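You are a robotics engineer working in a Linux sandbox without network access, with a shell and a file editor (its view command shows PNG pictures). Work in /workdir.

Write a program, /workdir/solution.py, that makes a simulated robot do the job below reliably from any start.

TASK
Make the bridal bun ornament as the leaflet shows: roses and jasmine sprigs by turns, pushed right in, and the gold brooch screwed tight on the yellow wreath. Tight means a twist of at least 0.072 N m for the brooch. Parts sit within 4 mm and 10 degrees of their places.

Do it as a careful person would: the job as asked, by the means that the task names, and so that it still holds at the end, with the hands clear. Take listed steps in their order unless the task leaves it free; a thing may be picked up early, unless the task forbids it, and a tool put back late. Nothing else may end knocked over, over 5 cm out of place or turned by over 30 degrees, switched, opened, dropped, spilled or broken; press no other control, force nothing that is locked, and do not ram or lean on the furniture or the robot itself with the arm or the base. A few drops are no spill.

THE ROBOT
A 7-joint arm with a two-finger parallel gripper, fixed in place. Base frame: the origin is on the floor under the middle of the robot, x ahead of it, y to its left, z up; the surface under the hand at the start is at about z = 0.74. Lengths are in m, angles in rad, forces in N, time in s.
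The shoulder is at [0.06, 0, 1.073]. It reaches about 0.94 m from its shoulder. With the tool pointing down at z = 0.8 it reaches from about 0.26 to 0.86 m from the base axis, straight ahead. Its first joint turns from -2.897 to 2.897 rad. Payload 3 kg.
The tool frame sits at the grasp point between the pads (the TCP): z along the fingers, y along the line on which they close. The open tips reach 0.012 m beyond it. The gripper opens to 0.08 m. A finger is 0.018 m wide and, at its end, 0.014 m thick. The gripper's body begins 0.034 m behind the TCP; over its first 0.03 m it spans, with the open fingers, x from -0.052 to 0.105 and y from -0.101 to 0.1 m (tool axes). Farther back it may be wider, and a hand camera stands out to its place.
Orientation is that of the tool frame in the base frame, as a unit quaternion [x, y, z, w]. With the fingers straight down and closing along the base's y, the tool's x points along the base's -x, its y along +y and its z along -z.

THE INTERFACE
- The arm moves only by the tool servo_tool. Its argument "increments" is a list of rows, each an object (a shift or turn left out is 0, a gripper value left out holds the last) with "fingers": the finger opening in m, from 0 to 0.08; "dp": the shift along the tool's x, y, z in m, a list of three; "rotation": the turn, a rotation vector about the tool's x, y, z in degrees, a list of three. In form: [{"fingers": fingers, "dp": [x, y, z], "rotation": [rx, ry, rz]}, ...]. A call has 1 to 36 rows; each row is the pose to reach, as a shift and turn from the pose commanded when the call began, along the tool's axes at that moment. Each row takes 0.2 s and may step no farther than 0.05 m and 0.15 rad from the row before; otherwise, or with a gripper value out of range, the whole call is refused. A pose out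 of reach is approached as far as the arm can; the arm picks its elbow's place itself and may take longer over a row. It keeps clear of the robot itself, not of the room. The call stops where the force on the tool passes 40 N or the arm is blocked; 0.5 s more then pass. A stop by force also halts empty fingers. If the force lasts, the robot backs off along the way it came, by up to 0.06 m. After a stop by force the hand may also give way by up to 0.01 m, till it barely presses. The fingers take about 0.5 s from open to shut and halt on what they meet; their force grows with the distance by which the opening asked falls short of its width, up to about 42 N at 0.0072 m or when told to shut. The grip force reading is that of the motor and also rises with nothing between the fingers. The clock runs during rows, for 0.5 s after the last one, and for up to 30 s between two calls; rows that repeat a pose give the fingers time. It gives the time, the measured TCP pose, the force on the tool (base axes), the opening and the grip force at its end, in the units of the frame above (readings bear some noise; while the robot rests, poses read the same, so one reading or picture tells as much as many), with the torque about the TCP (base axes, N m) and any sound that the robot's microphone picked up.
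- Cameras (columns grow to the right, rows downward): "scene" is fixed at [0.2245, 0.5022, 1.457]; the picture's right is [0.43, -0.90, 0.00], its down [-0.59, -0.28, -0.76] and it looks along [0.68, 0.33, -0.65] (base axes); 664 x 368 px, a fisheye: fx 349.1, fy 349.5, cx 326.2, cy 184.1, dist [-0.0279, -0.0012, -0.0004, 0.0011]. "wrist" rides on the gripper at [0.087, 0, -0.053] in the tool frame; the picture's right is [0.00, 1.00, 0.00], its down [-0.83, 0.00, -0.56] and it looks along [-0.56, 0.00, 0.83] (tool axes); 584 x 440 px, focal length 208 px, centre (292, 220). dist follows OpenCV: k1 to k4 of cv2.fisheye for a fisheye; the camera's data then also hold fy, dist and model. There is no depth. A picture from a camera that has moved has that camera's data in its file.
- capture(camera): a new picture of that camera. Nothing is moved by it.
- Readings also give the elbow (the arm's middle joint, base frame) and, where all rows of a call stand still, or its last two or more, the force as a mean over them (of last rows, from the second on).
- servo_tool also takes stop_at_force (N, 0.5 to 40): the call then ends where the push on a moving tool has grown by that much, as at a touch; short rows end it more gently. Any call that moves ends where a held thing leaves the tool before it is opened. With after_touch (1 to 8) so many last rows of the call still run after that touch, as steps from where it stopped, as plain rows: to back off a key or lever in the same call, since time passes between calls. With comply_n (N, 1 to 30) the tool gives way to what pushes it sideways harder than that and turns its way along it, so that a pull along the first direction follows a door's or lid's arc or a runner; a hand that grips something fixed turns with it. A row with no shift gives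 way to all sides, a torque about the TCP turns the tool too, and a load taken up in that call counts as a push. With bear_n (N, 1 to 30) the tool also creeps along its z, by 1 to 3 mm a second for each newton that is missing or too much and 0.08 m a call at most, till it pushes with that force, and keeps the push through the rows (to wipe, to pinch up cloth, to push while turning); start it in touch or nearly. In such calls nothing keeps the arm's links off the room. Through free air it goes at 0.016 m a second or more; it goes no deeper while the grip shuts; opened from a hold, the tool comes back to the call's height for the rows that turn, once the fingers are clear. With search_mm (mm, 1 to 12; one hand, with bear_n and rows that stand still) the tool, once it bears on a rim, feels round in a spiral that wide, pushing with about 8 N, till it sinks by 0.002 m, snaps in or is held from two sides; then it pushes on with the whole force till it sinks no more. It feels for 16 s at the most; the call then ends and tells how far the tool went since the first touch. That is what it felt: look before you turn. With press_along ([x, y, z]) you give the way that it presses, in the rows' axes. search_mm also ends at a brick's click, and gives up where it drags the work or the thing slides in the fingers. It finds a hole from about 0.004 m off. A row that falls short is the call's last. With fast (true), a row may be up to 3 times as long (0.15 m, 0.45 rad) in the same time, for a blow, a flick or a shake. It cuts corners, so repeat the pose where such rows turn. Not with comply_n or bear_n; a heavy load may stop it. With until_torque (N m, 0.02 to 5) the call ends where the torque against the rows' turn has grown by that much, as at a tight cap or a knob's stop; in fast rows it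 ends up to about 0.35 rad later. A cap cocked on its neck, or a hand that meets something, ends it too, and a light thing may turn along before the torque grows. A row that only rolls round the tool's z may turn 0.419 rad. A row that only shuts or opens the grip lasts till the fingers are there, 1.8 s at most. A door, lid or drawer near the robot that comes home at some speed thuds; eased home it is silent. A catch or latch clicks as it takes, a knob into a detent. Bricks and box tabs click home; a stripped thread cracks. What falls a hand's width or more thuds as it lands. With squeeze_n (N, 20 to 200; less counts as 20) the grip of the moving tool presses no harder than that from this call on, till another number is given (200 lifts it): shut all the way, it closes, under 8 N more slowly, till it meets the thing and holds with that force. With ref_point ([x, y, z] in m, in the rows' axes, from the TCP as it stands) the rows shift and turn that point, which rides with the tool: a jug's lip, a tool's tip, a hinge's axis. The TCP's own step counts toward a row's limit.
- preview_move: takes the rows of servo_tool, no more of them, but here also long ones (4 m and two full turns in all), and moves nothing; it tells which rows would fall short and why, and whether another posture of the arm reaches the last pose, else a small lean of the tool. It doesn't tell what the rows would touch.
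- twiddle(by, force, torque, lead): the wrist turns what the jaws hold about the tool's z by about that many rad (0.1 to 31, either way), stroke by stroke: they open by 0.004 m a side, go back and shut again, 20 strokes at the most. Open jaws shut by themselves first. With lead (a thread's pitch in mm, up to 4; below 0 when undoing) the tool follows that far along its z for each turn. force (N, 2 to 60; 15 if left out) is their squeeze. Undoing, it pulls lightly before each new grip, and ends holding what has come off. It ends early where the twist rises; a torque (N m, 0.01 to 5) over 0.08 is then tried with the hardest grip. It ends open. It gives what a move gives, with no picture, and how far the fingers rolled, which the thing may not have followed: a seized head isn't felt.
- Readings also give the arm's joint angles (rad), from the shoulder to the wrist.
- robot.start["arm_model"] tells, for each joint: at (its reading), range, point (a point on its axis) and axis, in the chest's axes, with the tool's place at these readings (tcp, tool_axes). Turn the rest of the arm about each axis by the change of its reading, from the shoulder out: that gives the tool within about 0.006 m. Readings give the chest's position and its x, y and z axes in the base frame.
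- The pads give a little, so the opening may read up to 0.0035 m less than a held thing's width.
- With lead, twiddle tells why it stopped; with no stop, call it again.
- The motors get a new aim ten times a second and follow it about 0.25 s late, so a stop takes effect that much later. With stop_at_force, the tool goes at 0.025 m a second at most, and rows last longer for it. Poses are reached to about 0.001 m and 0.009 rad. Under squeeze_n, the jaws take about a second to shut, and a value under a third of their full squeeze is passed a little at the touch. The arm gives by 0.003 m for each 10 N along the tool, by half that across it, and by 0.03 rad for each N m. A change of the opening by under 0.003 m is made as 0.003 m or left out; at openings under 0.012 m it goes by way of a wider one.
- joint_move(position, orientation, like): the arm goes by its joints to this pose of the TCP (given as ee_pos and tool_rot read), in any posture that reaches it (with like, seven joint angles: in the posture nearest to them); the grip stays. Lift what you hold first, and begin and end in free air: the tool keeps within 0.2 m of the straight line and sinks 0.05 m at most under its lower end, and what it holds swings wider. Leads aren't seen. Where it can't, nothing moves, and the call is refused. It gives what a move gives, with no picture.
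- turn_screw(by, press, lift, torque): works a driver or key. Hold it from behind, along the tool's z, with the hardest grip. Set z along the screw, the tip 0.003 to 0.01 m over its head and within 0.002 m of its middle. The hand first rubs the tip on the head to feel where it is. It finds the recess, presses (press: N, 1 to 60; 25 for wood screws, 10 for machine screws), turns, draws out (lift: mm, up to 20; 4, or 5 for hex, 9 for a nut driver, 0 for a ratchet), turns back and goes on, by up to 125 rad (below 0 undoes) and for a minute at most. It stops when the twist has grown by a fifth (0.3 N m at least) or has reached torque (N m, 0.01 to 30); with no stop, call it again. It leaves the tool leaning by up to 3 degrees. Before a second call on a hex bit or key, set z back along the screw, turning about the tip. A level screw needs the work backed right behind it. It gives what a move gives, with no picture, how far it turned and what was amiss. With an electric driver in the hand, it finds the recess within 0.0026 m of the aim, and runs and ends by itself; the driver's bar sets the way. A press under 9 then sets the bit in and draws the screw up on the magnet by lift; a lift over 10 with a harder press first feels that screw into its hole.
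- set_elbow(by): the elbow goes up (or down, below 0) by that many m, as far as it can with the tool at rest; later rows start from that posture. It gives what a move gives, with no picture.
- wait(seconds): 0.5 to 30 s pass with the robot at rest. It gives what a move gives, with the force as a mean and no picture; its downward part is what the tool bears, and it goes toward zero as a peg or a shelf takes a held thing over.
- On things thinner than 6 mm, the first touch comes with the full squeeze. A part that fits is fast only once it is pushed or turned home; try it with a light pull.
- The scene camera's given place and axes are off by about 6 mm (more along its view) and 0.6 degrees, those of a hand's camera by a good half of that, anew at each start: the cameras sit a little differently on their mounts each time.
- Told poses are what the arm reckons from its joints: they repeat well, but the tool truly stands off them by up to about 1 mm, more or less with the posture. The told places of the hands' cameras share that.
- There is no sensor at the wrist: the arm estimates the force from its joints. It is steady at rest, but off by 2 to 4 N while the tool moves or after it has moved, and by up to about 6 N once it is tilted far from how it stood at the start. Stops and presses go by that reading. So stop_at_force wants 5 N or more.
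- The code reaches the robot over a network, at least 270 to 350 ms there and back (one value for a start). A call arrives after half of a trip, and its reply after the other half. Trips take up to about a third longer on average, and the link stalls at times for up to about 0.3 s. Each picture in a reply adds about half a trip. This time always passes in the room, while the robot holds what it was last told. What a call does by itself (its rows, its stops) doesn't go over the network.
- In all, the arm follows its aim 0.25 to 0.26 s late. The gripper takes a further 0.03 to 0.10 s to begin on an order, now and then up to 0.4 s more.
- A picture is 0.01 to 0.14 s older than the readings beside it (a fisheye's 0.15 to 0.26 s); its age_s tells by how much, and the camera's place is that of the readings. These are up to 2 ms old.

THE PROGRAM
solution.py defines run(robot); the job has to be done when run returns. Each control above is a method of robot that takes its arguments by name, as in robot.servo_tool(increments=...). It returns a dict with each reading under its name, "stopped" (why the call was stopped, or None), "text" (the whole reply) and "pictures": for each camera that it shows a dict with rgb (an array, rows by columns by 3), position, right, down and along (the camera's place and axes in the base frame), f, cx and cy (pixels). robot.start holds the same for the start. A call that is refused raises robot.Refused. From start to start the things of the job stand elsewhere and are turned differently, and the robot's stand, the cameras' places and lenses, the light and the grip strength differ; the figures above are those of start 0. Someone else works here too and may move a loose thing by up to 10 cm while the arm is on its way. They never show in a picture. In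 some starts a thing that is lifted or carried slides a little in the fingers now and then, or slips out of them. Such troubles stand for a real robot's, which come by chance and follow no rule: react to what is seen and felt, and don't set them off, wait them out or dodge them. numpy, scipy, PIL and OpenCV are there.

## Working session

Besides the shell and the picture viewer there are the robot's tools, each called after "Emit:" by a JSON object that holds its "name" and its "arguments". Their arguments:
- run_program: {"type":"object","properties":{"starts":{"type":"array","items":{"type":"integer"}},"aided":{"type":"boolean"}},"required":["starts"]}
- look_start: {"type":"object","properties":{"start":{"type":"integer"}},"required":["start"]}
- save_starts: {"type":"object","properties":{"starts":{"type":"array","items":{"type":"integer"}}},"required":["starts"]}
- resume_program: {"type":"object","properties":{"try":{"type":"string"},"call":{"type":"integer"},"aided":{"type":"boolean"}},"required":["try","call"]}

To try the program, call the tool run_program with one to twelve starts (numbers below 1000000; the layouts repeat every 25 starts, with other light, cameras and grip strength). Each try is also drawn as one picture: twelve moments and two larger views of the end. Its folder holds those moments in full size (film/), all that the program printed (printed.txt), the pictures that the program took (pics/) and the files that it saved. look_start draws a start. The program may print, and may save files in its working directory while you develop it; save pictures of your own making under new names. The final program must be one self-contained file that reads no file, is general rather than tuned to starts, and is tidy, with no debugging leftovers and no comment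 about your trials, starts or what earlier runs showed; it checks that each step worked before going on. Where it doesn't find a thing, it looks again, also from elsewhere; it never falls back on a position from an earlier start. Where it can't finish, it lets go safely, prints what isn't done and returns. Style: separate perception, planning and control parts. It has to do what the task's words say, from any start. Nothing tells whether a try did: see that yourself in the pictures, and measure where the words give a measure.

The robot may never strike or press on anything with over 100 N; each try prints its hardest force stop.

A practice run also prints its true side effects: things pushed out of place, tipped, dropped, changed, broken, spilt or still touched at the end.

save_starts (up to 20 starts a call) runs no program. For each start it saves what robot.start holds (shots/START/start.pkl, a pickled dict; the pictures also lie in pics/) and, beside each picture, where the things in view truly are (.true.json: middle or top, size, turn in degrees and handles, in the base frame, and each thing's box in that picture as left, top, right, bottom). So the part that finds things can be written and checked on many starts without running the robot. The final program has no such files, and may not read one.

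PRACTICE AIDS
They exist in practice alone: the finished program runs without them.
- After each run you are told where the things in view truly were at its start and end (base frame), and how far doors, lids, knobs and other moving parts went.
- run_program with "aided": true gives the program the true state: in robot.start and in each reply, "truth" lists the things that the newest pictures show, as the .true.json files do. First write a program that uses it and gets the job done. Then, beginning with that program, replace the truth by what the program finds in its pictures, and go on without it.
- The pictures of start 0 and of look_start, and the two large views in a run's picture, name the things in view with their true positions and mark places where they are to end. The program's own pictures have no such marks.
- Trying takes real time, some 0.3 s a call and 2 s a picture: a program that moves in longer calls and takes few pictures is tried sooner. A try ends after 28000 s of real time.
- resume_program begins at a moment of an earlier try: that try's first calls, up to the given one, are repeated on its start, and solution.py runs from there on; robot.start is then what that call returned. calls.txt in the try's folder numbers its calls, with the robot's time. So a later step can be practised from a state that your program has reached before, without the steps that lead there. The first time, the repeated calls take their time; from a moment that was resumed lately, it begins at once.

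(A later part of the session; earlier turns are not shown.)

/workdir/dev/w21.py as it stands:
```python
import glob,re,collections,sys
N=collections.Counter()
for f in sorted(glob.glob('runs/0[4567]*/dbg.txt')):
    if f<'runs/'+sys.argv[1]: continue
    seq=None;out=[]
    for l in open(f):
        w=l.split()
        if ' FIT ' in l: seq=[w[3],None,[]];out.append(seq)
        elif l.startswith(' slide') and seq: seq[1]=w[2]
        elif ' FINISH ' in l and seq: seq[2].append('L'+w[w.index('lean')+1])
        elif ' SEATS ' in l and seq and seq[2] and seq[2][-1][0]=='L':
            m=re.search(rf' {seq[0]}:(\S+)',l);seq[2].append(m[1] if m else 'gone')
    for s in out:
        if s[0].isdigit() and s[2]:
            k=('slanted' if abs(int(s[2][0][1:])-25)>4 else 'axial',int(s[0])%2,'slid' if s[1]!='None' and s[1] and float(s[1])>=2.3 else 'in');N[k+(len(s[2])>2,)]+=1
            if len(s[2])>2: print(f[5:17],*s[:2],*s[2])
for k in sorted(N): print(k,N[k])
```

```bash
cd /workdir; grep -B6 -A3 'passed its limit' runs/068_start128/dbg.txt | cut -c1-260; python dev/w21.py 068 | cut -c1-200 | tail -30
```

```text
  476.3 ready_fingers w36.6/0.1 F[0,0,-1]     
  478.1 take w36.6/0.1 F[-1,0,0] err [0.1,0.4,-0.2] 0.3    
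478s v60 TAKE rose [-135,148,1] tilt 74 a-35k-57d11 c13.3 lean 29 TRUE err [2.2,0.1,-1.7] dtilt 2 (72)
  view 60 take
 glimpse 60 hover ok 1.00 0.90 d[-0.0,0.1,0.1] a-36k-57d50>a-35k-56d50 TRUE err [-0.3,-2.0,1.9] dtilt 2 (72)
  483.0 take w36.6/0.0 F[-2,0,1] err [-0.3,-0.4,0.0] 0.2    
  484.1 shut_on w24.7/0.2 F[-1,0,0]  stopped in row 1: the force on the tool passed its limit at 40 N (the readings are from af   
  485.9 shut_on w27.7/0.0 F[-2,0,-1]     
  487.2 feels_hold w27.7/0.1 F[-2,0,-1]     
  488.5 feels_hold w27.7/0.0 F[-2,0,-1]     
068_start126 5 5.8 L7 4.4~2.4 L6 2.1 L25 2.4 L25 2.6
068_start126 1 4.2 L6 2.3 L6 0.2
068_start127 1 4.6 L5 6.2~3.0 L25 0.2
068_start128 1 4.2 L6 7.2~2.8 L25 7.1~3.0 L25 0.4
068_start128 3 4.6 L5 5.5 L5 0.6
068_start129 1 5.0 L6 6.6~2.9 L25 0.2
068_start134 9 3.8 L6 1.9 L25 1.5
068_start147 1 4.2 L5 5.3 L9 0.1
('axial', 0, 'in', False) 26
('axial', 1, 'slid', False) 10
('slanted', 0, 'in', False) 14
('slanted', 1, 'slid', False) 22
('slanted', 1, 'slid', True) 8
```

```bash
cd /workdir; wc -l src/*.py; cat src/30_rig.py
```

```text
    18 src/00_head.py
    64 src/03_const.py
    92 src/05_geom.py
    26 src/06_hand.py
   285 src/10_view.py
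   689 src/12_scene.py
   151 src/20_arm.py
   201 src/22_route.py
   363 src/24_grasp.py
   182 src/30_rig.py
   508 src/40_job.py
  2579 total


# =============================================================================
# Control
# =============================================================================

MAX_ROWS = 34
TOUCH, HOLDING_FORCE = 6.0, 0.5
MAX_STEPS, MAX_SETBACKS = 130, 35

# A part counts as right home under this height. Till then it is pressed, each time with more force
# (N) and aiming farther beyond its home (m).
RIGHT_HOME, PRESSES = 0.0018, ((11.0, 0.001), (14.0, 0.002), (19.0, 0.002), (26.0, 0.003))

# The brooch runs freely for this angle (rad) at a pitch of 1 mm. From there on it is turned under a press (N)
# that holds the bun still, till so many twists in a row come up to this torque (N m) within a short angle.
FREE_RUN, BEARING, FIRM_TWISTS, TIGHT, SHORT_TWIST = 35.0, 9.0, 4, 0.22, 0.3


class Setback(Exception):
    """A step did not work out; the job looks again and tries anew."""


class Rig:
    """The robot's moves and readings, and how it holds what it holds."""

    def __init__(self, robot):
        self.robot, self.arm, self.camera = robot, Arm(robot.start), Camera()
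        self.grip = None
        self.note(robot.start)

    @property
    def held(self):
        return self.grip and self.grip.held

    def note(self, reply):
        self.pose = frame(Rotation.from_quat(reply["tool_rot"]).as_matrix(), reply["ee_pos"])
        self.joints, self.force = np.array(reply["joint angles"]), np.array(reply["force"])
        self.opening, self.squeeze = float(reply["grip_width"]), float(reply["grip_force"])
        self.stopped = reply.get("stopped") or ""

    def call(self, control, **arguments):
        try:
            self.note(getattr(self.robot, control)(**arguments))
        except self.robot.Refused as refusal:
            raise Setback(f"{control} was refused: {refusal}") from refusal

    def view(self):
        return View(self.robot.capture(camera="wrist")["pictures"]["wrist"], self.camera, self.pose, self.opening)

    def apart(self, poses):
        """How far the tool is from each pose, a turn of 0.1 rad counting as 0.01 m."""
        steps = np.linalg.inv(self.pose) @ poses
        return np.maximum(norm(steps[..., :3, 3]), 0.1 * norm(rotvec_of(steps[..., :3, :3])))

    def follow(self, poses, fingers=None, **options):
        """Runs the poses as rows; tells whether it got through without a stop. A light grip
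        can read as lost when it isn't, so that stop is looked into before it counts."""
        for _ in range(len(poses) + 4):
            steps = np.linalg.inv(self.pose) @ poses[:MAX_ROWS]
            steps = np.concatenate([line(np.eye(4), steps[0], 0.048), steps[1:]])
            rows = [{"dp": step[:3, 3].tolist(),
                     "rotation": np.degrees(rotvec_of(step[:3, :3])).tolist(),
                     **({} if fingers is None else {"fingers": float(fingers)})} for step in steps]
            self.call("servo_tool", increments=rows, **options)
            if "left the tool" in self.stopped:
                self.check_hold()
                poses = poses[min(self.apart(poses[:MAX_ROWS]).argmin() + 1, len(poses) - 1):]
            elif self.stopped or self.apart(poses[:MAX_ROWS][-1]) > 0.015:
                return False
            elif len(poses) <= MAX_ROWS:
                return True
            else:
                poses = poses[MAX_ROWS:]
        return False

    def slide(self, pose, step=0.008, **options):
        """Goes straight to a pose, by `step` a row."""
        return self.follow(line(self.pose, pose, step), **options)

    def feel_to(self, pose, step=0.0025):
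        """Goes slowly to a pose and tells how far short of it the hand met something. The force
        reading wanders, so a stop counts only if it comes again at the same place."""
        short = np.inf
        while not self.slide(pose, step, stop_at_force=TOUCH):
            back = self.pose[:3, 3] - pose[:3, 3]
            short, before = norm(back), short
            if short < 0.002 or short > before - 0.002:
                return short
            self.slide(shifted(self.pose, 0.003 * unit(back)))
        return 0.0

    def push_to(self, pose, force):
        """Pushes on to a pose, unless that takes more than the given force; as the arm gives, it
        has to aim anew a few times."""
        way, idle = unit(pose[:3, 3] - self.pose[:3, 3]), self.force
        for _ in range(3):
            spare = force - max((idle - self.force) @ way, 0.0)
            if (spare < 0 or not self.slide(pose, 0.002, stop_at_force=max(spare, TOUCH))
                    or (pose - self.pose)[:3, 3] @ way < 0.001):
                return

    def set_fingers(self, opening):
        self.call("servo_tool", increments=[{"fingers": float(opening)}])

    def ready_fingers(self, opening, obstacles):
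        """Sets the empty fingers without brushing anything."""
        pose = finger_room(obstacles, self.pose, (self.opening, opening))
        if self.apart(pose) > 0.001:
            self.slide(pose)
        self.set_fingers(opening)

    def feels_hold(self):
        """Whether the fingers press on something; on a soft part they go slack for moments."""
        for _ in range(3):
            if self.squeeze > HOLDING_FORCE:
                break
            self.call("wait", seconds=0.5)
        return self.squeeze > HOLDING_FORCE

    def shut_on(self, grip, failures):
        """Shuts the fingers on a part, anew and a little farther while they stay slack."""
        for pinch in grip.pinches(failures):
            self.set_fingers(pinch)
            if self.stopped:
                self.call("wait", seconds=1.0)
            if self.feels_hold():
                return
            self.set_fingers(grip.opening)
        raise Setback(f"the fingers miss the {grip.held.kind}")

    def check_hold(self):
        """Makes sure, by the grip's force or else by sight, that the part is still held."""
        if self.grip and not (self.feels_hold() or shows_colour(self.pinched(self.view()), self.held.moved(self.pose))):
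            kind, self.grip = self.held.kind, None
            raise Setback(f"the {kind} is not in the fingers")

    def roll_left(self):
        return self.arm.high[6] - 0.3 - self.joints[6]

    def twist(self):
        """A pressing twist about the tool's axis, slow at first. Tells after what angle it came
        up hard; infinite if it did not."""
        before, angles = self.joints[6], np.cumsum([0.0] * 3 + [0.04] * 7 + [0.07] * 26)
        rows = [{"rotation": [0.0, 0.0, float(angle)]} for angle in np.degrees(angles[angles < self.roll_left()])]
        self.call("servo_tool", increments=rows, bear_n=BEARING, until_torque=TIGHT)
        return self.joints[6] - before if "torque" in self.stopped else np.inf

    def ease_off(self, opening):
        """Ends a press, then opens the fingers."""
        self.call("servo_tool", increments=[{}] * 5, bear_n=1.0)
        self.set_fingers(opening)

    def wind_back(self, spot):
        """Rolls the upright tool back over a spot till it has room for a whole twist."""
        back = max(3.0 - self.roll_left(), 0.0)
        angles = np.linspace(0.0, back, 2 + int(back / 0.13))
        self.follow(frame(turn(np.outer(angles, UP)) @ self.pose[:3, :3], spot))

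    def pinched(self, view):
        return PinchedView(view, min(self.opening / self.grip.width, 1.0))

    def raise_elbow(self):
        """Brings the elbow back up if it has drifted to the side."""
        best, _ = self.arm.postures(self.pose[None])
        heights = self.arm.chain(np.array([best[0], self.joints]))[1][:, 3, 2]
        if heights[0] - heights[1] > 0.015:
            self.call("set_elbow", by=float(heights[0] - heights[1]))

    def travel(self, goals, obstacles, opening=None):
        """Goes through free air to the first of the goals that there is a way to, and tells
        which that is. A goal is a series of poses: the arm stops at the first one, in a
        posture from which it can go on to the others."""
        self.raise_elbow()
        widest = self.opening if opening is None else max(opening, self.opening)
        for index, goal in enumerate(goals[:10]):
            route = plan_route(self.arm, self.joints, self.pose, goal[0], obstacles, widest, self.held)
            if route is not None and track(self.arm, route[1], goal, obstacles) is not None:
                if not self.follow(route[0], opening):
                    raise Setback("the arm was held up on its way")
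                return index
        raise Setback("there is no free way")
```

```bash
cd /workdir; cat src/40_job.py
```

```text
class Scout:
    """Takes the camera round, and keeps what is known: the bench, the loose parts, the seats
    that are taken with the height of the part over its home, how far aside of its seat's axis each of
    these was last seen, and how many parts have been searched for in vain."""

    def __init__(self, rig):
        self.rig, self.bench, self.calibrated = rig, None, False
        self.loose, self.taken, self.aside, self.lost = [], {}, {}, 0

    def parts(self, without=None):
        return ([part for part in self.loose if part is not without]
                + [seated_part(self.bench, seat).raised(height)
                   for seat, height in self.taken.items() if seat != without])

    def obstacles(self, without=None):
        return obstacles_at(self.bench, self.parts(without))

    def free_seats(self, kind):
        return [seat for seat in SEATS[kind] if seat not in self.taken]

    def cocked_by(self, seat):
        """How far aside the head of a pin is that has stuck in its eyelet; nil for all other parts."""
        aside = self.aside.get(seat, 0 * UP)
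        return aside * (seat not in SEATED_TOPS and self.taken[seat] > 0.0035 and norm(aside) > 0.0025)

    def missing(self, kinds=SEATS):
        """How many parts of these kinds are neither known to lie somewhere, nor seated, nor held."""
        known = [part.kind for part in (*self.parts(), self.rig.held) if part]
        return sum(max(len(SEATS[kind]) - known.count(kind), 0) for kind in kinds)

    def look(self, target, eye, yaw, obstacles=None):
        """A view of the target from about that eye and yaw."""
        rig, obstacles = self.rig, obstacles or self.obstacles()
        opening = WIDE_OPEN if rig.grip is None else None
        poses = vantages(rig.arm, obstacles, target, eye, yaw, opening or rig.opening, rig.held)
        rig.travel(poses[:, None], obstacles, opening)
        return rig.view()

    def tour(self, stops):
        """Views from those of the stops that can be reached. A stop is (target, eye, yaw in
        degrees) in the board's frame."""
        board, views = self.bench.board, []
        facing = np.arctan2(board[1, 0], board[0, 0])
        for target, eye, yaw in stops:
            with suppress(Setback):
                views.append(self.look(carry(board, target), carry(board, eye), facing + np.radians(yaw)))
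        if len(views) < 2:
            raise Setback("the camera cannot be taken round")
        return views

    def close_ups(self, target, yaw=None):
        """Two near views of a spot, from either side."""
        yaw = yaw_and_lean(self.rig.pose[:3, :3])[0] if yaw is None else yaw
        eye = target + 0.14 * UP - 0.04 * heading(yaw)
        eyes = sorted((eye + side * heading(yaw + np.pi / 2) for side in (-0.05, 0.05)),
                      key=lambda eye: norm(eye - carry(self.rig.pose, CAMERA_ON_TOOL)))
        return [self.look(target, eye, yaw) for eye in eyes]

    def overlook(self, spot):
        bearing = self.rig.arm.bearing(spot)
        return self.look(spot, spot + 0.38 * UP - 0.15 * heading(bearing), bearing,
                         None if self.bench else unknown_room())

    def seek_board(self):
        """Follows what shows of the board, or else looks round, till one view holds all of it."""
        view = self.rig.view()
        ahead = self.rig.arm.bearing(self.rig.pose[:3, 3])
        for swing in (0.0, 0.7, -0.7, 1.4, -1.4):
            for _ in range(3):
                board, whole = find_board(view)
                if whole:
                    return board, view
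                if board is None or norm(board[:2, 3]) > 0.95:
                    break
                view = self.overlook(board[:3, 3])
            view = self.overlook(0.6 * heading(ahead + swing) + TABLE_Z * UP)
        raise Setback("the board is not to be seen")

    def map_bench(self):
        """Finds the board, calibrates the camera on it and maps all that lies round it."""
        board, overview = self.seek_board()
        self.rig.camera.learn_colours(overview, board)
        self.bench = survey_bench([overview], board, find_bun([overview], board, board[:3, :3]))
        views = [overview, *self.tour(FRONT_STOPS + BUN_STOPS + BACK_STOPS)]
        frames = calibrate(self.rig.camera, views, board, find_bun(views, board, board[:3, :3]))
        if frames is None:
            raise Setback("the views of the board do not agree")
        self.bench, self.calibrated = survey_bench(views, *frames), True
        self.loose = find_parts(views, self.bench)

    def place_bun(self, views, guess):
        """Places the bun anew near a guess: by the blooms in it, and more finely by its free
        eyelets or by what is on its post. Tells whether the views show it there."""
        pins = [seated_part(replace(self.bench, bun=guess), seat).raised(height)
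                for seat, height in self.taken.items() if seat not in SEATED_TOPS]
        rough = fit_blooms(views, guess, pins) if len(pins) > 6 else None
        guess = guess if rough is None else rough
        bun = refit(guess, lambda pose, reach: [mark for view in views
                                                for mark in bun_marks(view, pose, reach, self.taken)], 2)
        if bun is None:
            top = "brooch" if "brooch" in self.taken else "wreath"
            disc_seen = fit_disc(views, Part(top, carry(guess, SEATED_TOPS[top] * UP), UP))
            bun = shifted(guess, (disc_seen.centre - guess[:3, 3]) * [1, 1, 0]) if disc_seen else rough
        if bun is not None:
            self.bench = replace(self.bench, bun=bun)
        return bun is not None

    def survey(self):
        """Looks over the whole bench and places the board, the bun and all parts anew."""
        for _ in range(2):
            views = self.tour(SURVEY_STOPS)
            board = refit(self.bench.board, lambda pose, reach: [mark for view in views
                                                                 for mark in holder_marks(view, pose, reach)], 8)
            if board is not None:
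                break
            self.bench = replace(self.bench, board=self.seek_board()[0])
        else:
            raise Setback("the board cannot be placed")
        self.bench = replace(self.bench, board=board)
        if not (self.place_bun(views, self.bench.bun)
                or self.place_bun(views, find_bun(views, board, self.bench.bun[:3, :3], self.taken))):
            raise Setback("the bun cannot be placed")
        self.loose = []
        self.gather(views)
        if self.missing() > self.lost:
            self.gather(self.check_seats(), BUN_LEVELS)
        if self.missing() > self.lost:
            self.gather(views + self.tour(WIDER_STOPS))
        self.lost = self.missing()

    def gather(self, views, heights=TABLE_LEVELS):
        self.loose += find_parts(views, self.bench, self.parts(), heights)

    def inspect(self, part, yaw=None):
        """Places a part and its neighbours anew from close by, and gives the part."""
        views = self.close_ups(part.centre, yaw)
        near = [other for other in self.loose if norm(other.centre - part.centre) < 0.075
                and all(view.shows(other.balls[:, :3]).all() for view in views)]
        found = {}
        for old in dict.fromkeys([part, *near]):
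            self.loose.remove(old)
            found[old] = find_again(views, self.bench, old, self.parts())
            self.loose += [found[old]] if found[old] else []
        if self.missing():
            self.gather(views)
        if found[part] is None:
            raise Setback(f"the {part.kind} is not where it was")
        return found[part]

    def sight_bun(self, yaw=None):
        """Places the bun anew from close by, and gives the views."""
        views = self.close_ups(carry(self.bench.bun, PLATE_HEIGHT * UP), yaw)
        if not self.place_bun(views, self.bench.bun):
            self.lost = -1
            raise Setback("the bun is not where it was")
        return views

    def measure_seat(self, views, seat):
        """Notes how far in a seat's part is; tells whether the views show it there."""
        home = seated_part(self.bench, seat)
        covered = seat == "wreath" and "brooch" in self.taken
        seen = home if covered else find_seated(views, self.bench, home, self.parts(seat))
        if seen is not None:
            self.taken[seat] = seen.height_over(home)
            self.aside[seat] = seen.centre - home.at(self.taken[seat])
        return seen is not None

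    def check_seats(self):
        """Measures all seated parts and looks whether a missing one has slipped into a seat. A seat counts
        as free again if its part hasn't been seen there since the hand was at it and not even its colour
        shows, from a second side either. Gives the views."""
        unseen, yaw, shown = list(self.taken), None, set()
        for _ in range(2):
            views = self.sight_bun(yaw)
            unseen = [seat for seat in unseen if not self.measure_seat(views, seat) and seat not in self.aside]
            for seat in unseen:
                if all(shows_colour(view, seated_part(self.bench, seat).raised(self.taken[seat])) for view in views):
                    shown.add(seat)
            if not unseen:
                break
            yaw = yaw_and_lean(self.rig.pose[:3, :3])[0] - np.copysign(1.2, self.rig.arm.roll(self.rig.pose))
        for seat in set(unseen) - shown:
            del self.taken[seat]
        for kind in SEATS:
            for seat in self.free_seats(kind):
                if self.missing([kind]):
                    self.measure_seat(views, seat)
        return views


class Job:
    """The steps of the job."""

    def __init__(self, robot):
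        self.rig = Rig(robot)
        self.scout = Scout(self.rig)
        self.pick = None
        self.tried, self.judged, self.finished = [], [], []
        self.nudged, self.tight = 0, False

    def unfinished_seats(self):
        """The taken seats whose part isn't right home."""
        return [seat for seat, height in self.scout.taken.items()
                if height > RIGHT_HOME or (seat == "brooch" and not self.tight)]

    def tries_near(self, pose):
        """How often the hand has been near a pose since the last part went right home."""
        return sum(norm(tried[:3, 3] - pose[:3, 3]) < 0.015 for tried in self.tried)

    def resting_places(self, kind):
        """Where a part can be laid down and stays easy to grip once all pins are in."""
        scout = self.scout
        pins = [seated_part(scout.bench, seat) for seat in range(10)]
        return resting_places(self.rig.arm, obstacles_at(scout.bench, scout.parts() + pins), scout.bench, kind)

    def plan(self, parts, seats):
        """The picks for the easiest of the parts; makeshift grips only come in where no square
        one is good, and a pick like one that has failed comes late."""
        arm, scout = self.rig.arm, self.scout
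        places, plans = self.resting_places(parts[0].kind), []
        for picks_of in (square_picks, makeshift_picks):
            for part in parts:
                obstacles = scout.obstacles(part)
                picks = [replace(pick, cost=pick.cost + RETRY_COST * likeness(pick.pose, self.tried))
                         for pick in picks_of(arm, obstacles, part)]
                plans += with_sequels(arm, obstacles, scout.bench, picks, seats, places)
                plans.sort(key=lambda pick: pick.cost)
                if plans and (picks_of is makeshift_picks or plans[0].cost < RETRY_COST):
                    break
            if plans and plans[0].cost < GOOD_COST:
                break
            parts = [plans[0].part] if plans else parts
        return [pick for pick in plans if pick.part is plans[0].part][:16]

    def go_to(self, options):
        """Goes to where the last straight move of the best reachable pick or placing begins;
        empty fingers are set for it first."""
        rig = self.rig
        if not options:
            raise Setback("there is no room for the hand")
        options = in_order(rig.arm, rig.pose, options, self.tried)
        if rig.grip is None:
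            rig.ready_fingers(options[0].opening, self.scout.obstacles())
            options = [option for option in options if option.opening == options[0].opening]
        try:
            options = [options[rig.travel([option.way() for option in options], self.scout.obstacles())]]
        finally:
            self.tried.append(options[0].pose)
        return options[0]

    def take(self, picks):
        """Grips a part and lifts it."""
        rig, scout = self.rig, self.scout
        self.pick = pick = self.go_to(picks)
        self.nudged = 0
        seen = glimpse(rig.view(), scout.bench, pick.part, scout.parts(pick.part))
        if seen is None or norm(seen.centre - pick.part.centre) > 0.003:
            raise Setback(f"the {pick.part.kind} has moved")
        try:
            if rig.feel_to(pick.pose) > 0.004:
                raise Setback("the hand met something on its way down")
            rig.shut_on(pick.grip, self.tries_near(pick.pose) - 1)
            held = pick.part.moved(np.linalg.inv(rig.pose))
            held.centre[1] = pick.grip.held.centre[1]
            rig.grip = replace(pick.grip, held=held)
        finally:
            rig.slide(pick.way()[0])
        rig.check_hold()
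        scout.loose.remove(pick.part)

    def sight_held(self):
        """Measures how the part lies in the fingers, and gives the view."""
        rig, scout = self.rig, self.scout
        rig.check_hold()
        view, expected = rig.pinched(rig.view()), rig.held.moved(rig.pose)
        seen = glimpse(view, scout.bench, expected, scout.parts())
        if seen is None or norm(seen.centre - expected.centre) > 0.005 or seen.axis @ expected.axis < np.cos(0.17):
            raise Setback(f"the {expected.kind} has slid in the fingers")
        rig.grip.held = seen.moved(np.linalg.inv(rig.pose))
        return view

    def let_go(self, placing):
        rig = self.rig
        rig.grip = None
        if rig.opening < placing.opening - 0.002:
            rig.set_fingers(placing.opening)
        rig.slide(frame(rig.pose[:3, :3], placing.way()[0, :3, 3]))

    def lay_down(self):
        """Lays the held part in a clear spot, or else back where it was."""
        rig, scout = self.rig, self.scout
        try:
            placing = self.go_to(layings(rig.arm, scout.obstacles(), rig.grip, self.resting_places(rig.held.kind))[:40])
        except Setback:
            if rig.grip is None:
                raise
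            placing = self.go_to([self.pick.undone()])
        rig.feel_to(placing.pose, 0.003)
        scout.loose.append(placing.part)
        self.let_go(placing)

    def bring_home(self, placing):
        """Takes the held part into its seat and tells how far over its home it may still be. A
        pin that fits tightly slides back in the light grip; it is left standing in its eyelet."""
        rig, scout, how = self.rig, self.scout, HANDLING[placing.part.kind]
        home, before = seated_part(scout.bench, placing.seat), self.sight_held()
        placing.pose = aligned(placing.pose, rig.held, placing.part)
        try:
            rig.feel_to(aligned(placing.pose, rig.held, home.raised(how.engaged + 0.008)), 0.004)
            rig.feel_to(aligned(placing.pose, rig.held, home.raised(how.probe)), 0.002)
            slid = 0.0
            if home.kind in PIN_KINDS:
                slid = slide_between(before, rig.pinched(rig.view()), rig.held, scout.bench, scout.parts())
            elif home.kind == "wreath":
                self.sight_held()
            height = np.inf if slid is None else rig.held.moved(rig.pose).height_over(home) + slid
            if height > how.engaged:
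                raise Setback(f"the {home.kind} does not go in")
        except Setback:
            rig.slide(placing.way()[0], 0.004)
            raise
        if how.probe > placing.part.height_over(home) + 0.001 and slid < 0.0023:
            rig.feel_to(placing.pose, 0.002)
        return height

    def run_down(self):
        """Spins the brooch down the free part of its thread."""
        self.rig.grip = None
        for _ in range(2):
            self.rig.call("twiddle", by=FREE_RUN / 2, force=15, torque=0.06, lead=1.0)
            if "twist" in self.rig.stopped:
                break

    def screw_tight(self):
        """Turns the brooch, which stands between the open fingers, on till it is tight."""
        rig, how, firm = self.rig, HANDLING["brooch"], 0
        height = rig.pose[2, 3]
        for _ in range(16):
            rig.wind_back([*rig.pose[:2, 3], height])
            rig.set_fingers(how.pinch)
            if not rig.feels_hold():
                rig.set_fingers(how.release)
                return
            angle = 0.0
            while np.isfinite(angle) and firm < FIRM_TWISTS and rig.roll_left() > 2 * SHORT_TWIST:
                angle = rig.twist()
                firm = firm + 1 if angle < SHORT_TWIST else 0
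            rig.ease_off(how.release)
            self.tight = firm == FIRM_TWISTS
            if self.tight:
                return

    def fit(self, seats):
        """Sets the held part in one of the seats, if it is held well enough for that."""
        rig, scout = self.rig, self.scout
        placings = seatings(rig.arm, scout.obstacles(), scout.bench, rig.grip, seats)
        if placings:
            best = in_order(rig.arm, rig.pose, placings, self.tried)[0]
            scout.sight_bun(yaw_and_lean(best.pose[:3, :3])[0])
            placing = self.go_to(seatings(rig.arm, scout.obstacles(), scout.bench, rig.grip, seats))
            scout.taken[placing.seat] = self.bring_home(placing)
            self.finished = [seat for seat in self.finished if seat != placing.seat]
            if placing.seat == "brooch":
                self.run_down()
                self.screw_tight()
            self.let_go(placing)
            if placing.part.kind not in PIN_KINDS:
                scout.check_seats()

    def straighten(self, placing, height, aside):
        """Sets the fingertips on a pin that stands cocked in its eyelet and draws its head onto the axis."""
        rig, axis = self.rig, placing.part.axis
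        rig.slide(shifted(rig.pose, aside))
        rig.push_to(shifted(placing.pose, aside + (height - 0.002) * axis), TOUCH)
        rig.slide(shifted(rig.pose, -1.6 * aside - 0.0015 * axis), 0.001, stop_at_force=2 * TOUCH)

    def finish(self, seat):
        """Pushes a seated part right in with the fingertips, harder each time that it is needed,
        or screws the brooch on further; then looks how it sits."""
        rig, scout = self.rig, self.scout
        home, aside = seated_part(scout.bench, seat), scout.cocked_by(seat)
        placing = self.go_to(finishings(rig.arm, scout.obstacles(seat), home, scout.taken[seat], aside))
        force, beyond = PRESSES[self.finished.count(seat)]
        self.finished.append(seat)
        scout.aside.pop(seat, None)
        if seat == "brooch":
            rig.feel_to(placing.pose)
            self.screw_tight()
        else:
            if aside.any():
                self.straighten(placing, scout.taken[seat], aside)
            rig.push_to(shifted(placing.pose, -beyond * home.axis), force)
        scout.taken[seat] = 0.0
        self.let_go(placing)
        scout.check_seats()
        if seat in scout.taken and seat not in self.unfinished_seats():
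            self.tried = []

    def nudge(self, part):
        """Pushes a part with a fingertip to where it is easier to grip; tells whether there is a way to."""
        rig, scout = self.rig, self.scout
        placings = nudges(rig.arm, scout.obstacles(part), scout.bench, part)
        self.nudged += 1
        if placings:
            placing = self.go_to(placings)
            shift = placing.part.centre - part.centre
            if rig.feel_to(placing.pose) < 0.004:
                short = rig.feel_to(shifted(placing.pose, shift + NUDGE_SLACK * unit(shift)))
                scout.loose[scout.loose.index(part)] = replace(part, centre=placing.part.centre - short * unit(shift))
                rig.slide(shifted(rig.pose, 0.003 * (UP - unit(shift))))
            rig.slide(shifted(rig.pose, placing.back))
        return bool(placings)

    def awkward(self, picks):
        """Whether the best of the picks is too shallow to trust, or picks there have failed twice."""
        if not picks:
            return True
        held = picks[0].grip.held
        return held.middle[2] > HANDLING[held.kind].trusted or self.tries_near(picks[0].pose) > 1

    def advance(self, parts, seats):
        """Takes the easiest of the parts and, if the grip allows, sets it in one of the seats; one
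        that lies awkwardly is nudged instead. Tells whether any of them can be gripped."""
        picks = self.plan(parts, seats) if parts else []
        if not picks:
            return False
        part = self.scout.inspect(picks[0].part, yaw_and_lean(picks[0].pose[:3, :3])[0])
        seats = seats if part.kind in PIN_KINDS or part.axis[2] > UPRIGHT else ()
        picks = self.plan([part], seats)
        if not (self.awkward(picks) and self.nudged < 2 and self.nudge(part)):
            self.take(picks)
            self.fit(seats)
        return True

    def clear_round_bun(self):
        """Takes up a part that the pins would hem in; tells whether there was one."""
        scout = self.scout
        for part in list(scout.loose):
            if all(norm(part.centre - spot) > 0.01 for spot in self.judged):
                seats = scout.free_seats("rose") if part.kind == "rose" else ()
                moved = hemmed_in(self.rig.arm, scout.bench, part) and self.advance([part], seats)
                self.judged.append(part.centre)
                if moved:
                    return True
        return False

    def add_part(self):
        """Takes up the next part in the leaflet's order, or else a pin that lies in its way;
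        tells whether there was one."""
        scout = self.scout
        for kind in filter(scout.free_seats, SEATS):
            wanted = [part for part in scout.loose if part.kind == kind]
            in_the_way = [pin for pin in scout.loose if pin.kind in PIN_KINDS and pin.kind != kind
                          and any(norm(pin.centre - part.centre) < 0.06 for part in wanted)]
            if kind == "brooch" and "wreath" not in scout.taken:
                break
            if (self.advance(wanted, scout.free_seats(kind)) or self.advance(in_the_way, ())
                    or any(self.nudged < 5 and self.nudge(scout.inspect(part)) for part in wanted[:1])):
                return True
        return False

    def step(self):
        """Does the next thing that is to be done; tells whether there was one."""
        scout = self.scout
        unfinished = [seat for seat in self.unfinished_seats() if self.finished.count(seat) < len(PRESSES)]
        if not scout.calibrated:
            scout.map_bench()
        elif scout.missing() > scout.lost:
            scout.survey()
        elif self.rig.grip:
            self.lay_down()
        elif unfinished:
            self.finish(unfinished[0])
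        else:
            return self.clear_round_bun() or self.add_part()
        return True

    def work(self):
        setbacks = 0
        for _ in range(MAX_STEPS):
            try:
                if not self.step():
                    break
            except Setback as setback:
                print(f"Trying again: {setback}.")
                setbacks += 1
                if setbacks > MAX_SETBACKS:
                    break

    def leave(self):
        """Lays down what is still held, takes the hand clear and tells what isn't done."""
        rig, scout = self.rig, self.scout
        with suppress(Setback):
            if rig.grip:
                self.lay_down()
            if scout.bench:
                scout.overlook(scout.bench.bun[:3, 3])
        undone = [f"{len(scout.free_seats(kind))} x {kind} not fitted" for kind in filter(scout.free_seats, SEATS)]
        undone += [f"a {seated_part(scout.bench, seat).kind} not right home" for seat in self.unfinished_seats()]
        print(f"Not done: {', '.join(undone)}." if undone else "The ornament is finished.")


def run(robot):
    job = Job(robot)
    job.work()
    job.leave()
```

```bash
cd /workdir; cat src/24_grasp.py
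```

```text
@dataclass
class Grip:
    """A way to hold a part: the part in the tool's frame, how wide it is between the fingers,
    their opening while they hold it and beforehand, and what speaks against holding it so."""
    held: Part
    width: float
    pinch: float
    opening: float
    cost: float

    def pinches(self, failures):
        """The openings to shut to, one after the other till the part is held. A bloom that lies askew
        is easily crushed, so these begin wider for it, the less so the more often it has got away."""
        askew = self.held.kind in PIN_KINDS and abs(self.held.axis[1]) > 0.1
        return self.pinch + np.array((GENTLER[failures:] if askew else ()) + FIRMER)


@dataclass
class Placing:
    """Where a held part is let go: the part there, the tool's pose, the shift from there to
    where the last straight move begins, the fingers' opening after, and the seat if it is one."""
    part: Part
    pose: np.ndarray
    back: np.ndarray
    opening: float
    cost: float
    seat: object = None

    def way(self):
        return np.array([shifted(self.pose, share * self.back) for share in (1.0, 0.5, 0.0)])


@dataclass
class Pick:
    """A part, how it is to be gripped and the tool's pose for that."""
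    part: Part
    grip: Grip
    pose: np.ndarray
    cost: float

    @property
    def opening(self):
        return self.grip.opening

    def undone(self):
        """The placing that puts the part back."""
        return Placing(self.part, self.pose, HOVER * UP, self.opening, 20.0)

    def way(self):
        return self.undone().way()


def holding_poses(held, part, rolls):
    """The tool's poses that put the held part where `part` is, one for each roll about its
    axis; at no roll the tool stands the most upright."""
    inner = np.column_stack([*across(held.axis), held.axis])
    outer = np.column_stack([*across(part.axis), part.axis])
    rotations = outer @ turn(np.outer(np.add(rolls, np.pi), UP)) @ inner.T
    return frame(rotations, part.centre - rotations @ held.centre)


def aligned(pose, held, part):
    """The pose nearest to the given one that puts the held part where `part` is."""
    axis = pose[:3, :3] @ held.axis
    rotation = turn(unit(np.cross(axis, part.axis)) * angle_between(axis, part.axis)) @ pose[:3, :3]
    return frame(rotation, part.centre - rotation @ held.centre)


def grips_of(kind, slant):
    """The square grips of a part whose underside points `slant` off the fingers, towards the
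    camera: deep and shallow ones, with more and with less room."""
    how, grips, axis = HANDLING[kind], [], -turn([0.0, slant, 0.0]) @ UP
    for depth, shallow in how.depths:
        held = Part(kind, depth * UP - how.waist * (UP + axis), axis)
        if np.min(held.balls[:, 2] - held.balls[:, 3]) > PALM:
            grips += [Grip(held, how.width, how.pinch, opening, shallow + narrow) for opening, narrow in how.openings]
    return grips


def square_picks(arm, obstacles, part):
    """The square picks of a part that there is room and reach for."""
    slants = SLANTS if part.kind in PIN_KINDS or part.axis[2] < UPRIGHT else SLANTS[np.abs(SLANTS) < 0.6]
    grips, picks = [grip for slant in slants for grip in grips_of(part.kind, slant)], []
    for opening in {grip.opening for grip in grips}:
        tries = []
        for grip in (grip for grip in grips if grip.opening == opening):
            poses = holding_poses(grip.held, part, FINE_ROLLS)
            tries += [(grip, pose) for pose in poses[(poses[:, 2, 2] < -0.5) & (np.abs(poses[:, 2, 1]) < 0.36)]]
        if tries:
            poses = np.array([pose for _, pose in tries])
            costs = pose_costs(arm, obstacles, poses, (opening, grips[0].pinch), PICK_ROOM, HOVER * UP)
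            costs += 4 * np.abs(poses[:, 2, 1]) + [grip.cost for grip, _ in tries]
            picks += [Pick(part, *tries[k], costs[k]) for k in ranked(costs)]
    return picks


def slanted(yaw, pitch, cant):
    """The tool's rotations with the fingers swung towards the camera by `pitch` and aside by `cant`."""
    return tool_rotation(yaw, pitch[:, None] * heading(yaw) + cant[:, None] * heading(yaw + np.pi / 2))


def homed_in(bounds, costs_of):
    """Tries (three angles and two lengths) of low cost within the bounds, by a search that homes
    in on what room there is. `costs_of` takes tries and the least room to ask for."""
    chance = np.random.default_rng(0)
    tries = chance.uniform(*bounds, (6000, 5))
    for least, spread in ((-0.008, 0.05), (-0.004, 0.03), (-0.002, 0.02), (-0.0005, 0.01)):
        kept = tries[ranked(costs_of(tries, least))[:250]]
        if not len(kept):
            return tries[:1]
        young = chance.choice(kept, 1000) + chance.normal(0, spread, (1000, 5)) * [3, 2, 1.5, 0.04, 0.04]
        tries = np.vstack([kept, np.clip(young, *bounds)])
    return tries


def makeshift_poses(part, tries):
    """The tool's poses for makeshift grips of a part's middle, and what speaks against each. A
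    fingertip may push a stalk aside a little; the wreath and the brooch are taken by their rims."""
    yaw, pitch, cant, offset, depth = tries.T
    rotations = slanted(yaw, pitch, cant)
    skew = rotations[:, :, 1] @ part.axis
    middles = np.column_stack([offset, -(HEAD_TOP + CALYX_FOOT) / 2 * skew ** 3, depth])
    poses = frame(rotations, part.middle - (rotations @ middles[..., None])[..., 0])
    costs = (np.interp(depth, (0.0065, 0.009, 0.013, 0.017), (0.2, 1.2, 3.0, 7.0)) + 200 * np.abs(offset)
             + 4 * np.abs(cant) + np.minimum(6 * np.abs(skew), 3.0))
    if part.kind not in PIN_KINDS:
        return poses, np.where(np.abs(skew) < 0.15, costs, np.inf)
    aside = -Obstacles([], part.balls[-5:]).hand_gap(poses, 0.034)
    return poses, np.where(aside < 0.004, costs + 400 * np.maximum(aside, 0), np.inf)


def makeshift_picks(arm, obstacles, part):
    """Picks of a part from any side."""
    how = HANDLING[part.kind]

    def costs_of(tries, least):
        poses, doubts = makeshift_poses(part, tries)
        return 0.15 * doubts + pose_costs(arm, obstacles, poses, (how.openings[-1][0], how.pinch),
                                          (least, PICK_ROOM[1]), HOVER * UP)

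    poses, doubts = makeshift_poses(part, homed_in(MAKESHIFT_BOUNDS[part.kind], costs_of))
    picks = []
    for opening, narrow in how.openings:
        costs = pose_costs(arm, obstacles, poses, (opening, how.pinch), PICK_ROOM, HOVER * UP) + doubts + narrow
        picks += [Pick(part, Grip(part.moved(np.linalg.inv(poses[k])), how.width, how.pinch, opening, doubts[k]),
                       poses[k], costs[k]) for k in ranked(costs)[:40]]
    return picks


def roominess(arm, obstacles, part, shift):
    """About the share of the hand's bearings in which it has room to grip a part after a shift."""
    yaw, pitch = grid_of(ROLLS, np.radians(np.arange(-42, 43, 7)))
    rotations = slanted(yaw, pitch, 0 * yaw)
    poses = frame(rotations, part.centre + shift - 0.008 * rotations[:, :, 2])
    ease = ramp(obstacles.hand_gap(poses, HANDLING[part.kind].width + 0.007), -0.006, 0.003) ** 3
    reached = np.isfinite(pose_costs(arm, obstacles, poses[ease > 0], (), PICK_ROOM))
    return ease[ease > 0] @ reached / len(poses)


def nudge_start(part, way):
    """Where the fingertip stands before it pushes a part along `way`."""
    return part.middle - (HANDLING[part.kind].width / 2 + NUDGE_STANDOFF) * way


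def roomier_shifts(arm, obstacles, bench, part):
    """Free, level shifts that take a part to where it is easier to grip, as (cost, shift). A
    pin's stalk swings out of the way."""
    here, shifts = roominess(arm, obstacles, part, 0.0), []
    body = part.balls[:6] if part.kind in PIN_KINDS else part.balls
    for way, length in product(heading(ROLLS) @ bench.leaflet[:3, :3].T, (0.03, 0.055, 0.08)):
        trail = body[:, None, :3] + 0.002 * UP + np.outer(np.linspace(0.0, length, 12), way)
        gaps = np.min(obstacles.gap(trail) - body[:, 3:], axis=0)
        if (gaps.min() > min(gaps[0] - 0.001, -0.002) and obstacles.gap(nudge_start(part, way) + 0.009 * UP) > 0.005
                and bench.is_open(part.middle + length * way, 0.045)):
            there = roominess(arm, obstacles, part, length * way)
            if there > 1.5 * here:
                shifts.append((15 * length - np.log(there) + max(-way @ part.axis, 0.0), length * way))
    return sorted(shifts, key=lambda option: option[0])


def nudge_poses(arm, obstacles, part, shift, side, tries, least):
    """The tool's poses that set a fingertip down behind a part's middle, and what speaks against
    pushing it from there by `shift`. `side` names one of the open fingers; 0 is both, shut."""
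    yaw, pitch, cant, offset, height = tries.T
    rotations, opening, way = slanted(yaw, pitch, cant), abs(side) * WIDE_OPEN, unit(shift)
    tips = nudge_start(part, way) + np.outer(offset, across(way)[0]) + np.outer(height, UP)
    poses = frame(rotations, tips - rotations @ [0.0, side * (opening / 2 + 0.007), FINGERTIP])
    askew = np.arccos(np.abs(way @ rotations[:, :, :2]).max(1))
    costs = np.where(askew < 0.55, 3 * askew + 200 * np.abs(offset) + 2 * ramp(height, -0.005, 0.003), np.inf)
    with_part, stroke = Obstacles(obstacles.slabs, np.vstack([obstacles.balls, part.balls])), shift + NUDGE_SLACK * way
    for share in np.linspace(0.0, 1.0, 7):
        free, back = np.isfinite(costs), None if 0 < share < 1 else HOVER * UP
        costs[free] += pose_costs(arm, obstacles if share else with_part, shifted(poses[free], share * stroke),
                                  (opening,), (least, PICK_ROOM[1]), back) / 2
    return poses, costs


def nudges(arm, obstacles, bench, part):
    """The ways to push a part to a better spot: the part there, and the pose where the push begins."""
    placings = []
    for (cost, shift), side in product(roomier_shifts(arm, obstacles, bench, part)[:12], (-1, 0, 1)):
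        rate = partial(nudge_poses, arm, obstacles, part, shift, side)
        poses, costs = rate(homed_in(NUDGE_BOUNDS, lambda tries, least: rate(tries, least)[1]), PICK_ROOM[0])
        placings += [Placing(Part(part.kind, part.centre + shift, part.axis), poses[k], HOVER * UP,
                             abs(side) * WIDE_OPEN, cost + costs[k]) for k in ranked(costs)[:1]]
        if len(placings) > 7:
            break
    return placings


def seated_part(bench, seat):
    """The part that belongs in a seat, pushed right home."""
    if seat in SEATED_TOPS:
        return Part(seat, SEATED_TOPS[seat] * UP, UP).moved(bench.bun)
    mouths, axes = eyelets()
    return Part(PIN_KINDS[seat % 2], mouths[seat] + SEATED_HEIGHT * axes[seat], axes[seat]).moved(bench.bun)


def can_seat(grip):
    """Whether a grip holds a part squarely and pointing ahead: a pin with its stem and the
    wreath with its face in the camera's sight, and the brooch right along the tool."""
    held, (x, y, z) = grip.held, -grip.held.axis
    if held.middle[2] > HANDLING[held.kind].trusted:
        return False
    if held.kind == "brooch":
        return z > 0.999 and norm(held.centre[:2]) < 0.0015
    return abs(y) < 0.2 and (z > 0.8 and x < 0.05 if held.kind == "wreath" else z > 0.3 and x > -0.25)


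def sight_costs(obstacles, poses, point):
    """What speaks against each pose in that something comes between the camera and a point
    of the tool's frame."""
    sight = np.linspace(point, CAMERA_ON_TOOL, 30)[3:]
    gaps = obstacles.gap(sight @ poses[:, :3, :3].swapaxes(1, 2) + poses[:, None, :3, 3]).min(1)
    return np.where(gaps > 0.0, 1.5 * ramp(-gaps, -0.01, 0.0), np.inf)


def seatings(arm, obstacles, bench, grip, seats):
    """The ways to bring a held part to one of the seats, the best first. Where the fingers
    don't fit between its neighbours, it is let go before it is home."""
    how, placings = HANDLING[grip.held.kind], []
    for seat in seats if can_seat(grip) else ():
        home = seated_part(bench, seat)
        poses = holding_poses(grip.held, home, ROLLS)
        poses = poses[poses[:, 2, 2] < -0.45]
        doubts = 1 + poses[:, 2, 2]
        if home.kind in PIN_KINDS:
            doubts += sight_costs(obstacles, shifted(poses, how.probe * home.axis), grip.held.centre)
            doubts += sight_costs(obstacles, shifted(poses, how.hover * home.axis), grip.held.at(-0.026))
        poses, doubts = poses[np.isfinite(doubts)], doubts[np.isfinite(doubts)]
        for short, cost in how.shortfalls:
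            ends, back = shifted(poses, short * home.axis), (how.hover - short) * home.axis
            costs = cost + doubts + pose_costs(arm, obstacles, ends, (how.release,), how.room, back)
            placings += [Placing(home.raised(short), ends[k], back, how.release, costs[k], seat)
                         for k in ranked(costs)[:18 // len(seats)]]
    return sorted(placings, key=lambda placing: placing.cost)


def resting_places(arm, obstacles, bench, kind):
    """Clear spots on the board where a part is easy to take up for the bun, as (cost, spot,
    the level direction that its axis should have)."""
    spots = table_grid(bench.board, 0.0)[::10, ::10].reshape(-1, 3)
    spots = spots[np.all(np.abs(local(bench.board, spots)[:, :2]) < BOARD_HALF - 0.022, axis=1)]
    grip, places = grips_of(kind, np.radians(40) if kind in PIN_KINDS else 0.0)[-2], []
    room = np.min(cdist(spots, obstacles.balls[:, :3]) - obstacles.balls[:, 3], axis=1) - grip.width / 2
    spots, room = spots[room > 0.015], room[room > 0.015]
    for way in heading(np.radians(np.arange(0, 360, 20))):
        part, pose = laid(grip.held, 0 * UP, way, *HANDLING[kind].layings[0][:2])
        costs = pose_costs(arm, obstacles, shifted(pose, spots), (grip.width + 0.023,), (0.0005, 0.004))
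        costs += ramp(-room, -0.037, -0.015)
        if kind in PIN_KINDS:
            tips = spots + part.at(PIN_TIP)
            costs[(obstacles.gap(tips) < 0.012) | (bench.floor_at(tips) < bench.board[2, 3])] = np.inf
        places += [(costs[k], spots[k], way) for k in ranked(costs)[:2]]
    return places


def laid(held, spot, way, rise, height):
    """A held part over a spot with its axis risen from the level `way`, and the tool's pose."""
    rise = np.radians(rise)
    part = Part(held.kind, spot + height * UP, unit((np.cos(rise) + 1e-4) * way + np.sin(rise) * UP))
    return part, holding_poses(held, part, [0.0])[0]


def layings(arm, obstacles, grip, places):
    """The ways to lay a held part down in one of the resting places, the best first."""
    opening = grip.width + 0.012
    placings = [Placing(*laid(grip.held, spot, way, rise, height), HOVER * UP, opening, cost + doubt)
                for (cost, spot, way), (rise, height, doubt) in product(places, HANDLING[grip.held.kind].layings)]
    placings = [placing for placing in placings if placing.pose[2, 2] < -0.5]
    if not placings:
        return []
    poses = np.array([placing.pose for placing in placings])
    costs = pose_costs(arm, obstacles, poses, (opening,), (0.001, 0.005))
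    costs += [placing.cost for placing in placings]
    return [replace(placings[k], cost=costs[k]) for k in ranked(costs)]


def likeness(pose, others):
    """How many of the other poses are much like this one."""
    steps = np.linalg.inv(pose) @ np.reshape(others, (-1, 4, 4))
    return np.sum((norm(steps[:, :3, 3]) < 0.012) & (np.trace(steps, axis1=1, axis2=2) > 3.9))


def with_sequels(arm, obstacles, bench, picks, seats, places):
    """The picks, the best first, costed with the best that can follow each: bringing the part
    to a seat, or else laying it down for a better grip in one of the places."""
    plans, sequels, best = [], {}, np.inf
    for pick in sorted(picks, key=lambda pick: pick.cost):
        key = (can_seat(pick.grip), *np.round(pick.grip.held.axis / 0.05))
        if key not in sequels and pick.cost < best + 1:
            follow, extra = seatings(arm, obstacles, bench, pick.grip, seats), 0.0
            if not follow and pick.cost + REGRIP_COST < best + 1:
                follow, extra = layings(arm, obstacles, pick.grip, places), REGRIP_COST
            sequels[key] = follow[0].cost + extra if follow else np.inf
        cost = pick.cost + sequels.get(key, np.inf)
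        if np.isfinite(cost):
            plans.append(replace(pick, cost=cost))
            best = min(best, cost)
    return sorted(plans, key=lambda pick: pick.cost)


def pin_touches(cocked):
    """The ways to set the fingertips on a pin's head: its depth and axis in the tool's frame, the opening and
    the cost. Shut ones do for a straight push; a little apart, they keep the head from getting away sideways."""
    for slant in np.radians([0, -10, 10, -20, 20, -30, 30]):
        yield (FINGERTIP + HEAD_TOP + 0.005 * abs(slant), -turn([0, slant, 0]) @ UP, 0.0,
               8 * abs(slant) + (4.0 if cocked or slant else 0.0))
        yield FINGERTIP + HEAD_TOP - 0.001, -turn([slant, 0, 0]) @ UP, ASTRIDE, 8 * abs(slant) + 1.5


def finishings(arm, obstacles, home, height, aside):
    """The ways to get at a part that sits `height` over its home, a pin cocked by `aside`: with the
    fingertips on a pin's head, astride the post on the wreath, and round the brooch."""
    touches = {"wreath": [(FINGERTIP, -UP, ASTRIDE, 0.0)],
               "brooch": [(0.002 + height, -UP, HANDLING["brooch"].release, 0.0)]}
    placings, back = [], (0.014 + max(height, 0.01)) * home.axis
    for depth, axis, opening, cost in touches.get(home.kind) or pin_touches(aside.any()):
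        poses = holding_poses(Part(home.kind, depth * UP, axis), home, ROLLS)
        costs = pose_costs(arm, obstacles, poses, (opening,), (0.0, 0.007), back)
        costs += cost + 800 * np.abs(poses[:, :3, 0] @ aside)
        placings += [Placing(home, poses[k], back, opening, costs[k]) for k in ranked(costs)]
    return placings


def hemmed_in(arm, bench, part):
    """Whether a loose part lies so near the bun that the pins in it will leave no good grip."""
    if norm(part.centre - bench.bun[:3, 3]) > 0.17:
        return False
    obstacles = obstacles_at(bench, [seated_part(bench, seat) for seat in range(10)])
    return all(pick.cost > REGRIP_COST for pick in square_picks(arm, obstacles, part))


def in_order(arm, pose, options, tried):
    """Picks or placings in the order of their cost, with the way there and the wrist's turn
    added; one that is like a pose already tried comes late."""
    def effort(option):
        start, end = pose_states(arm, np.array([pose, option.pose]))
        return (option.cost + 0.15 * abs(end[3] - start[3]) + 2 * norm(end[:3] - start[:3])
                + RETRY_COST * likeness(option.pose, tried))
    return sorted(options, key=effort)
```

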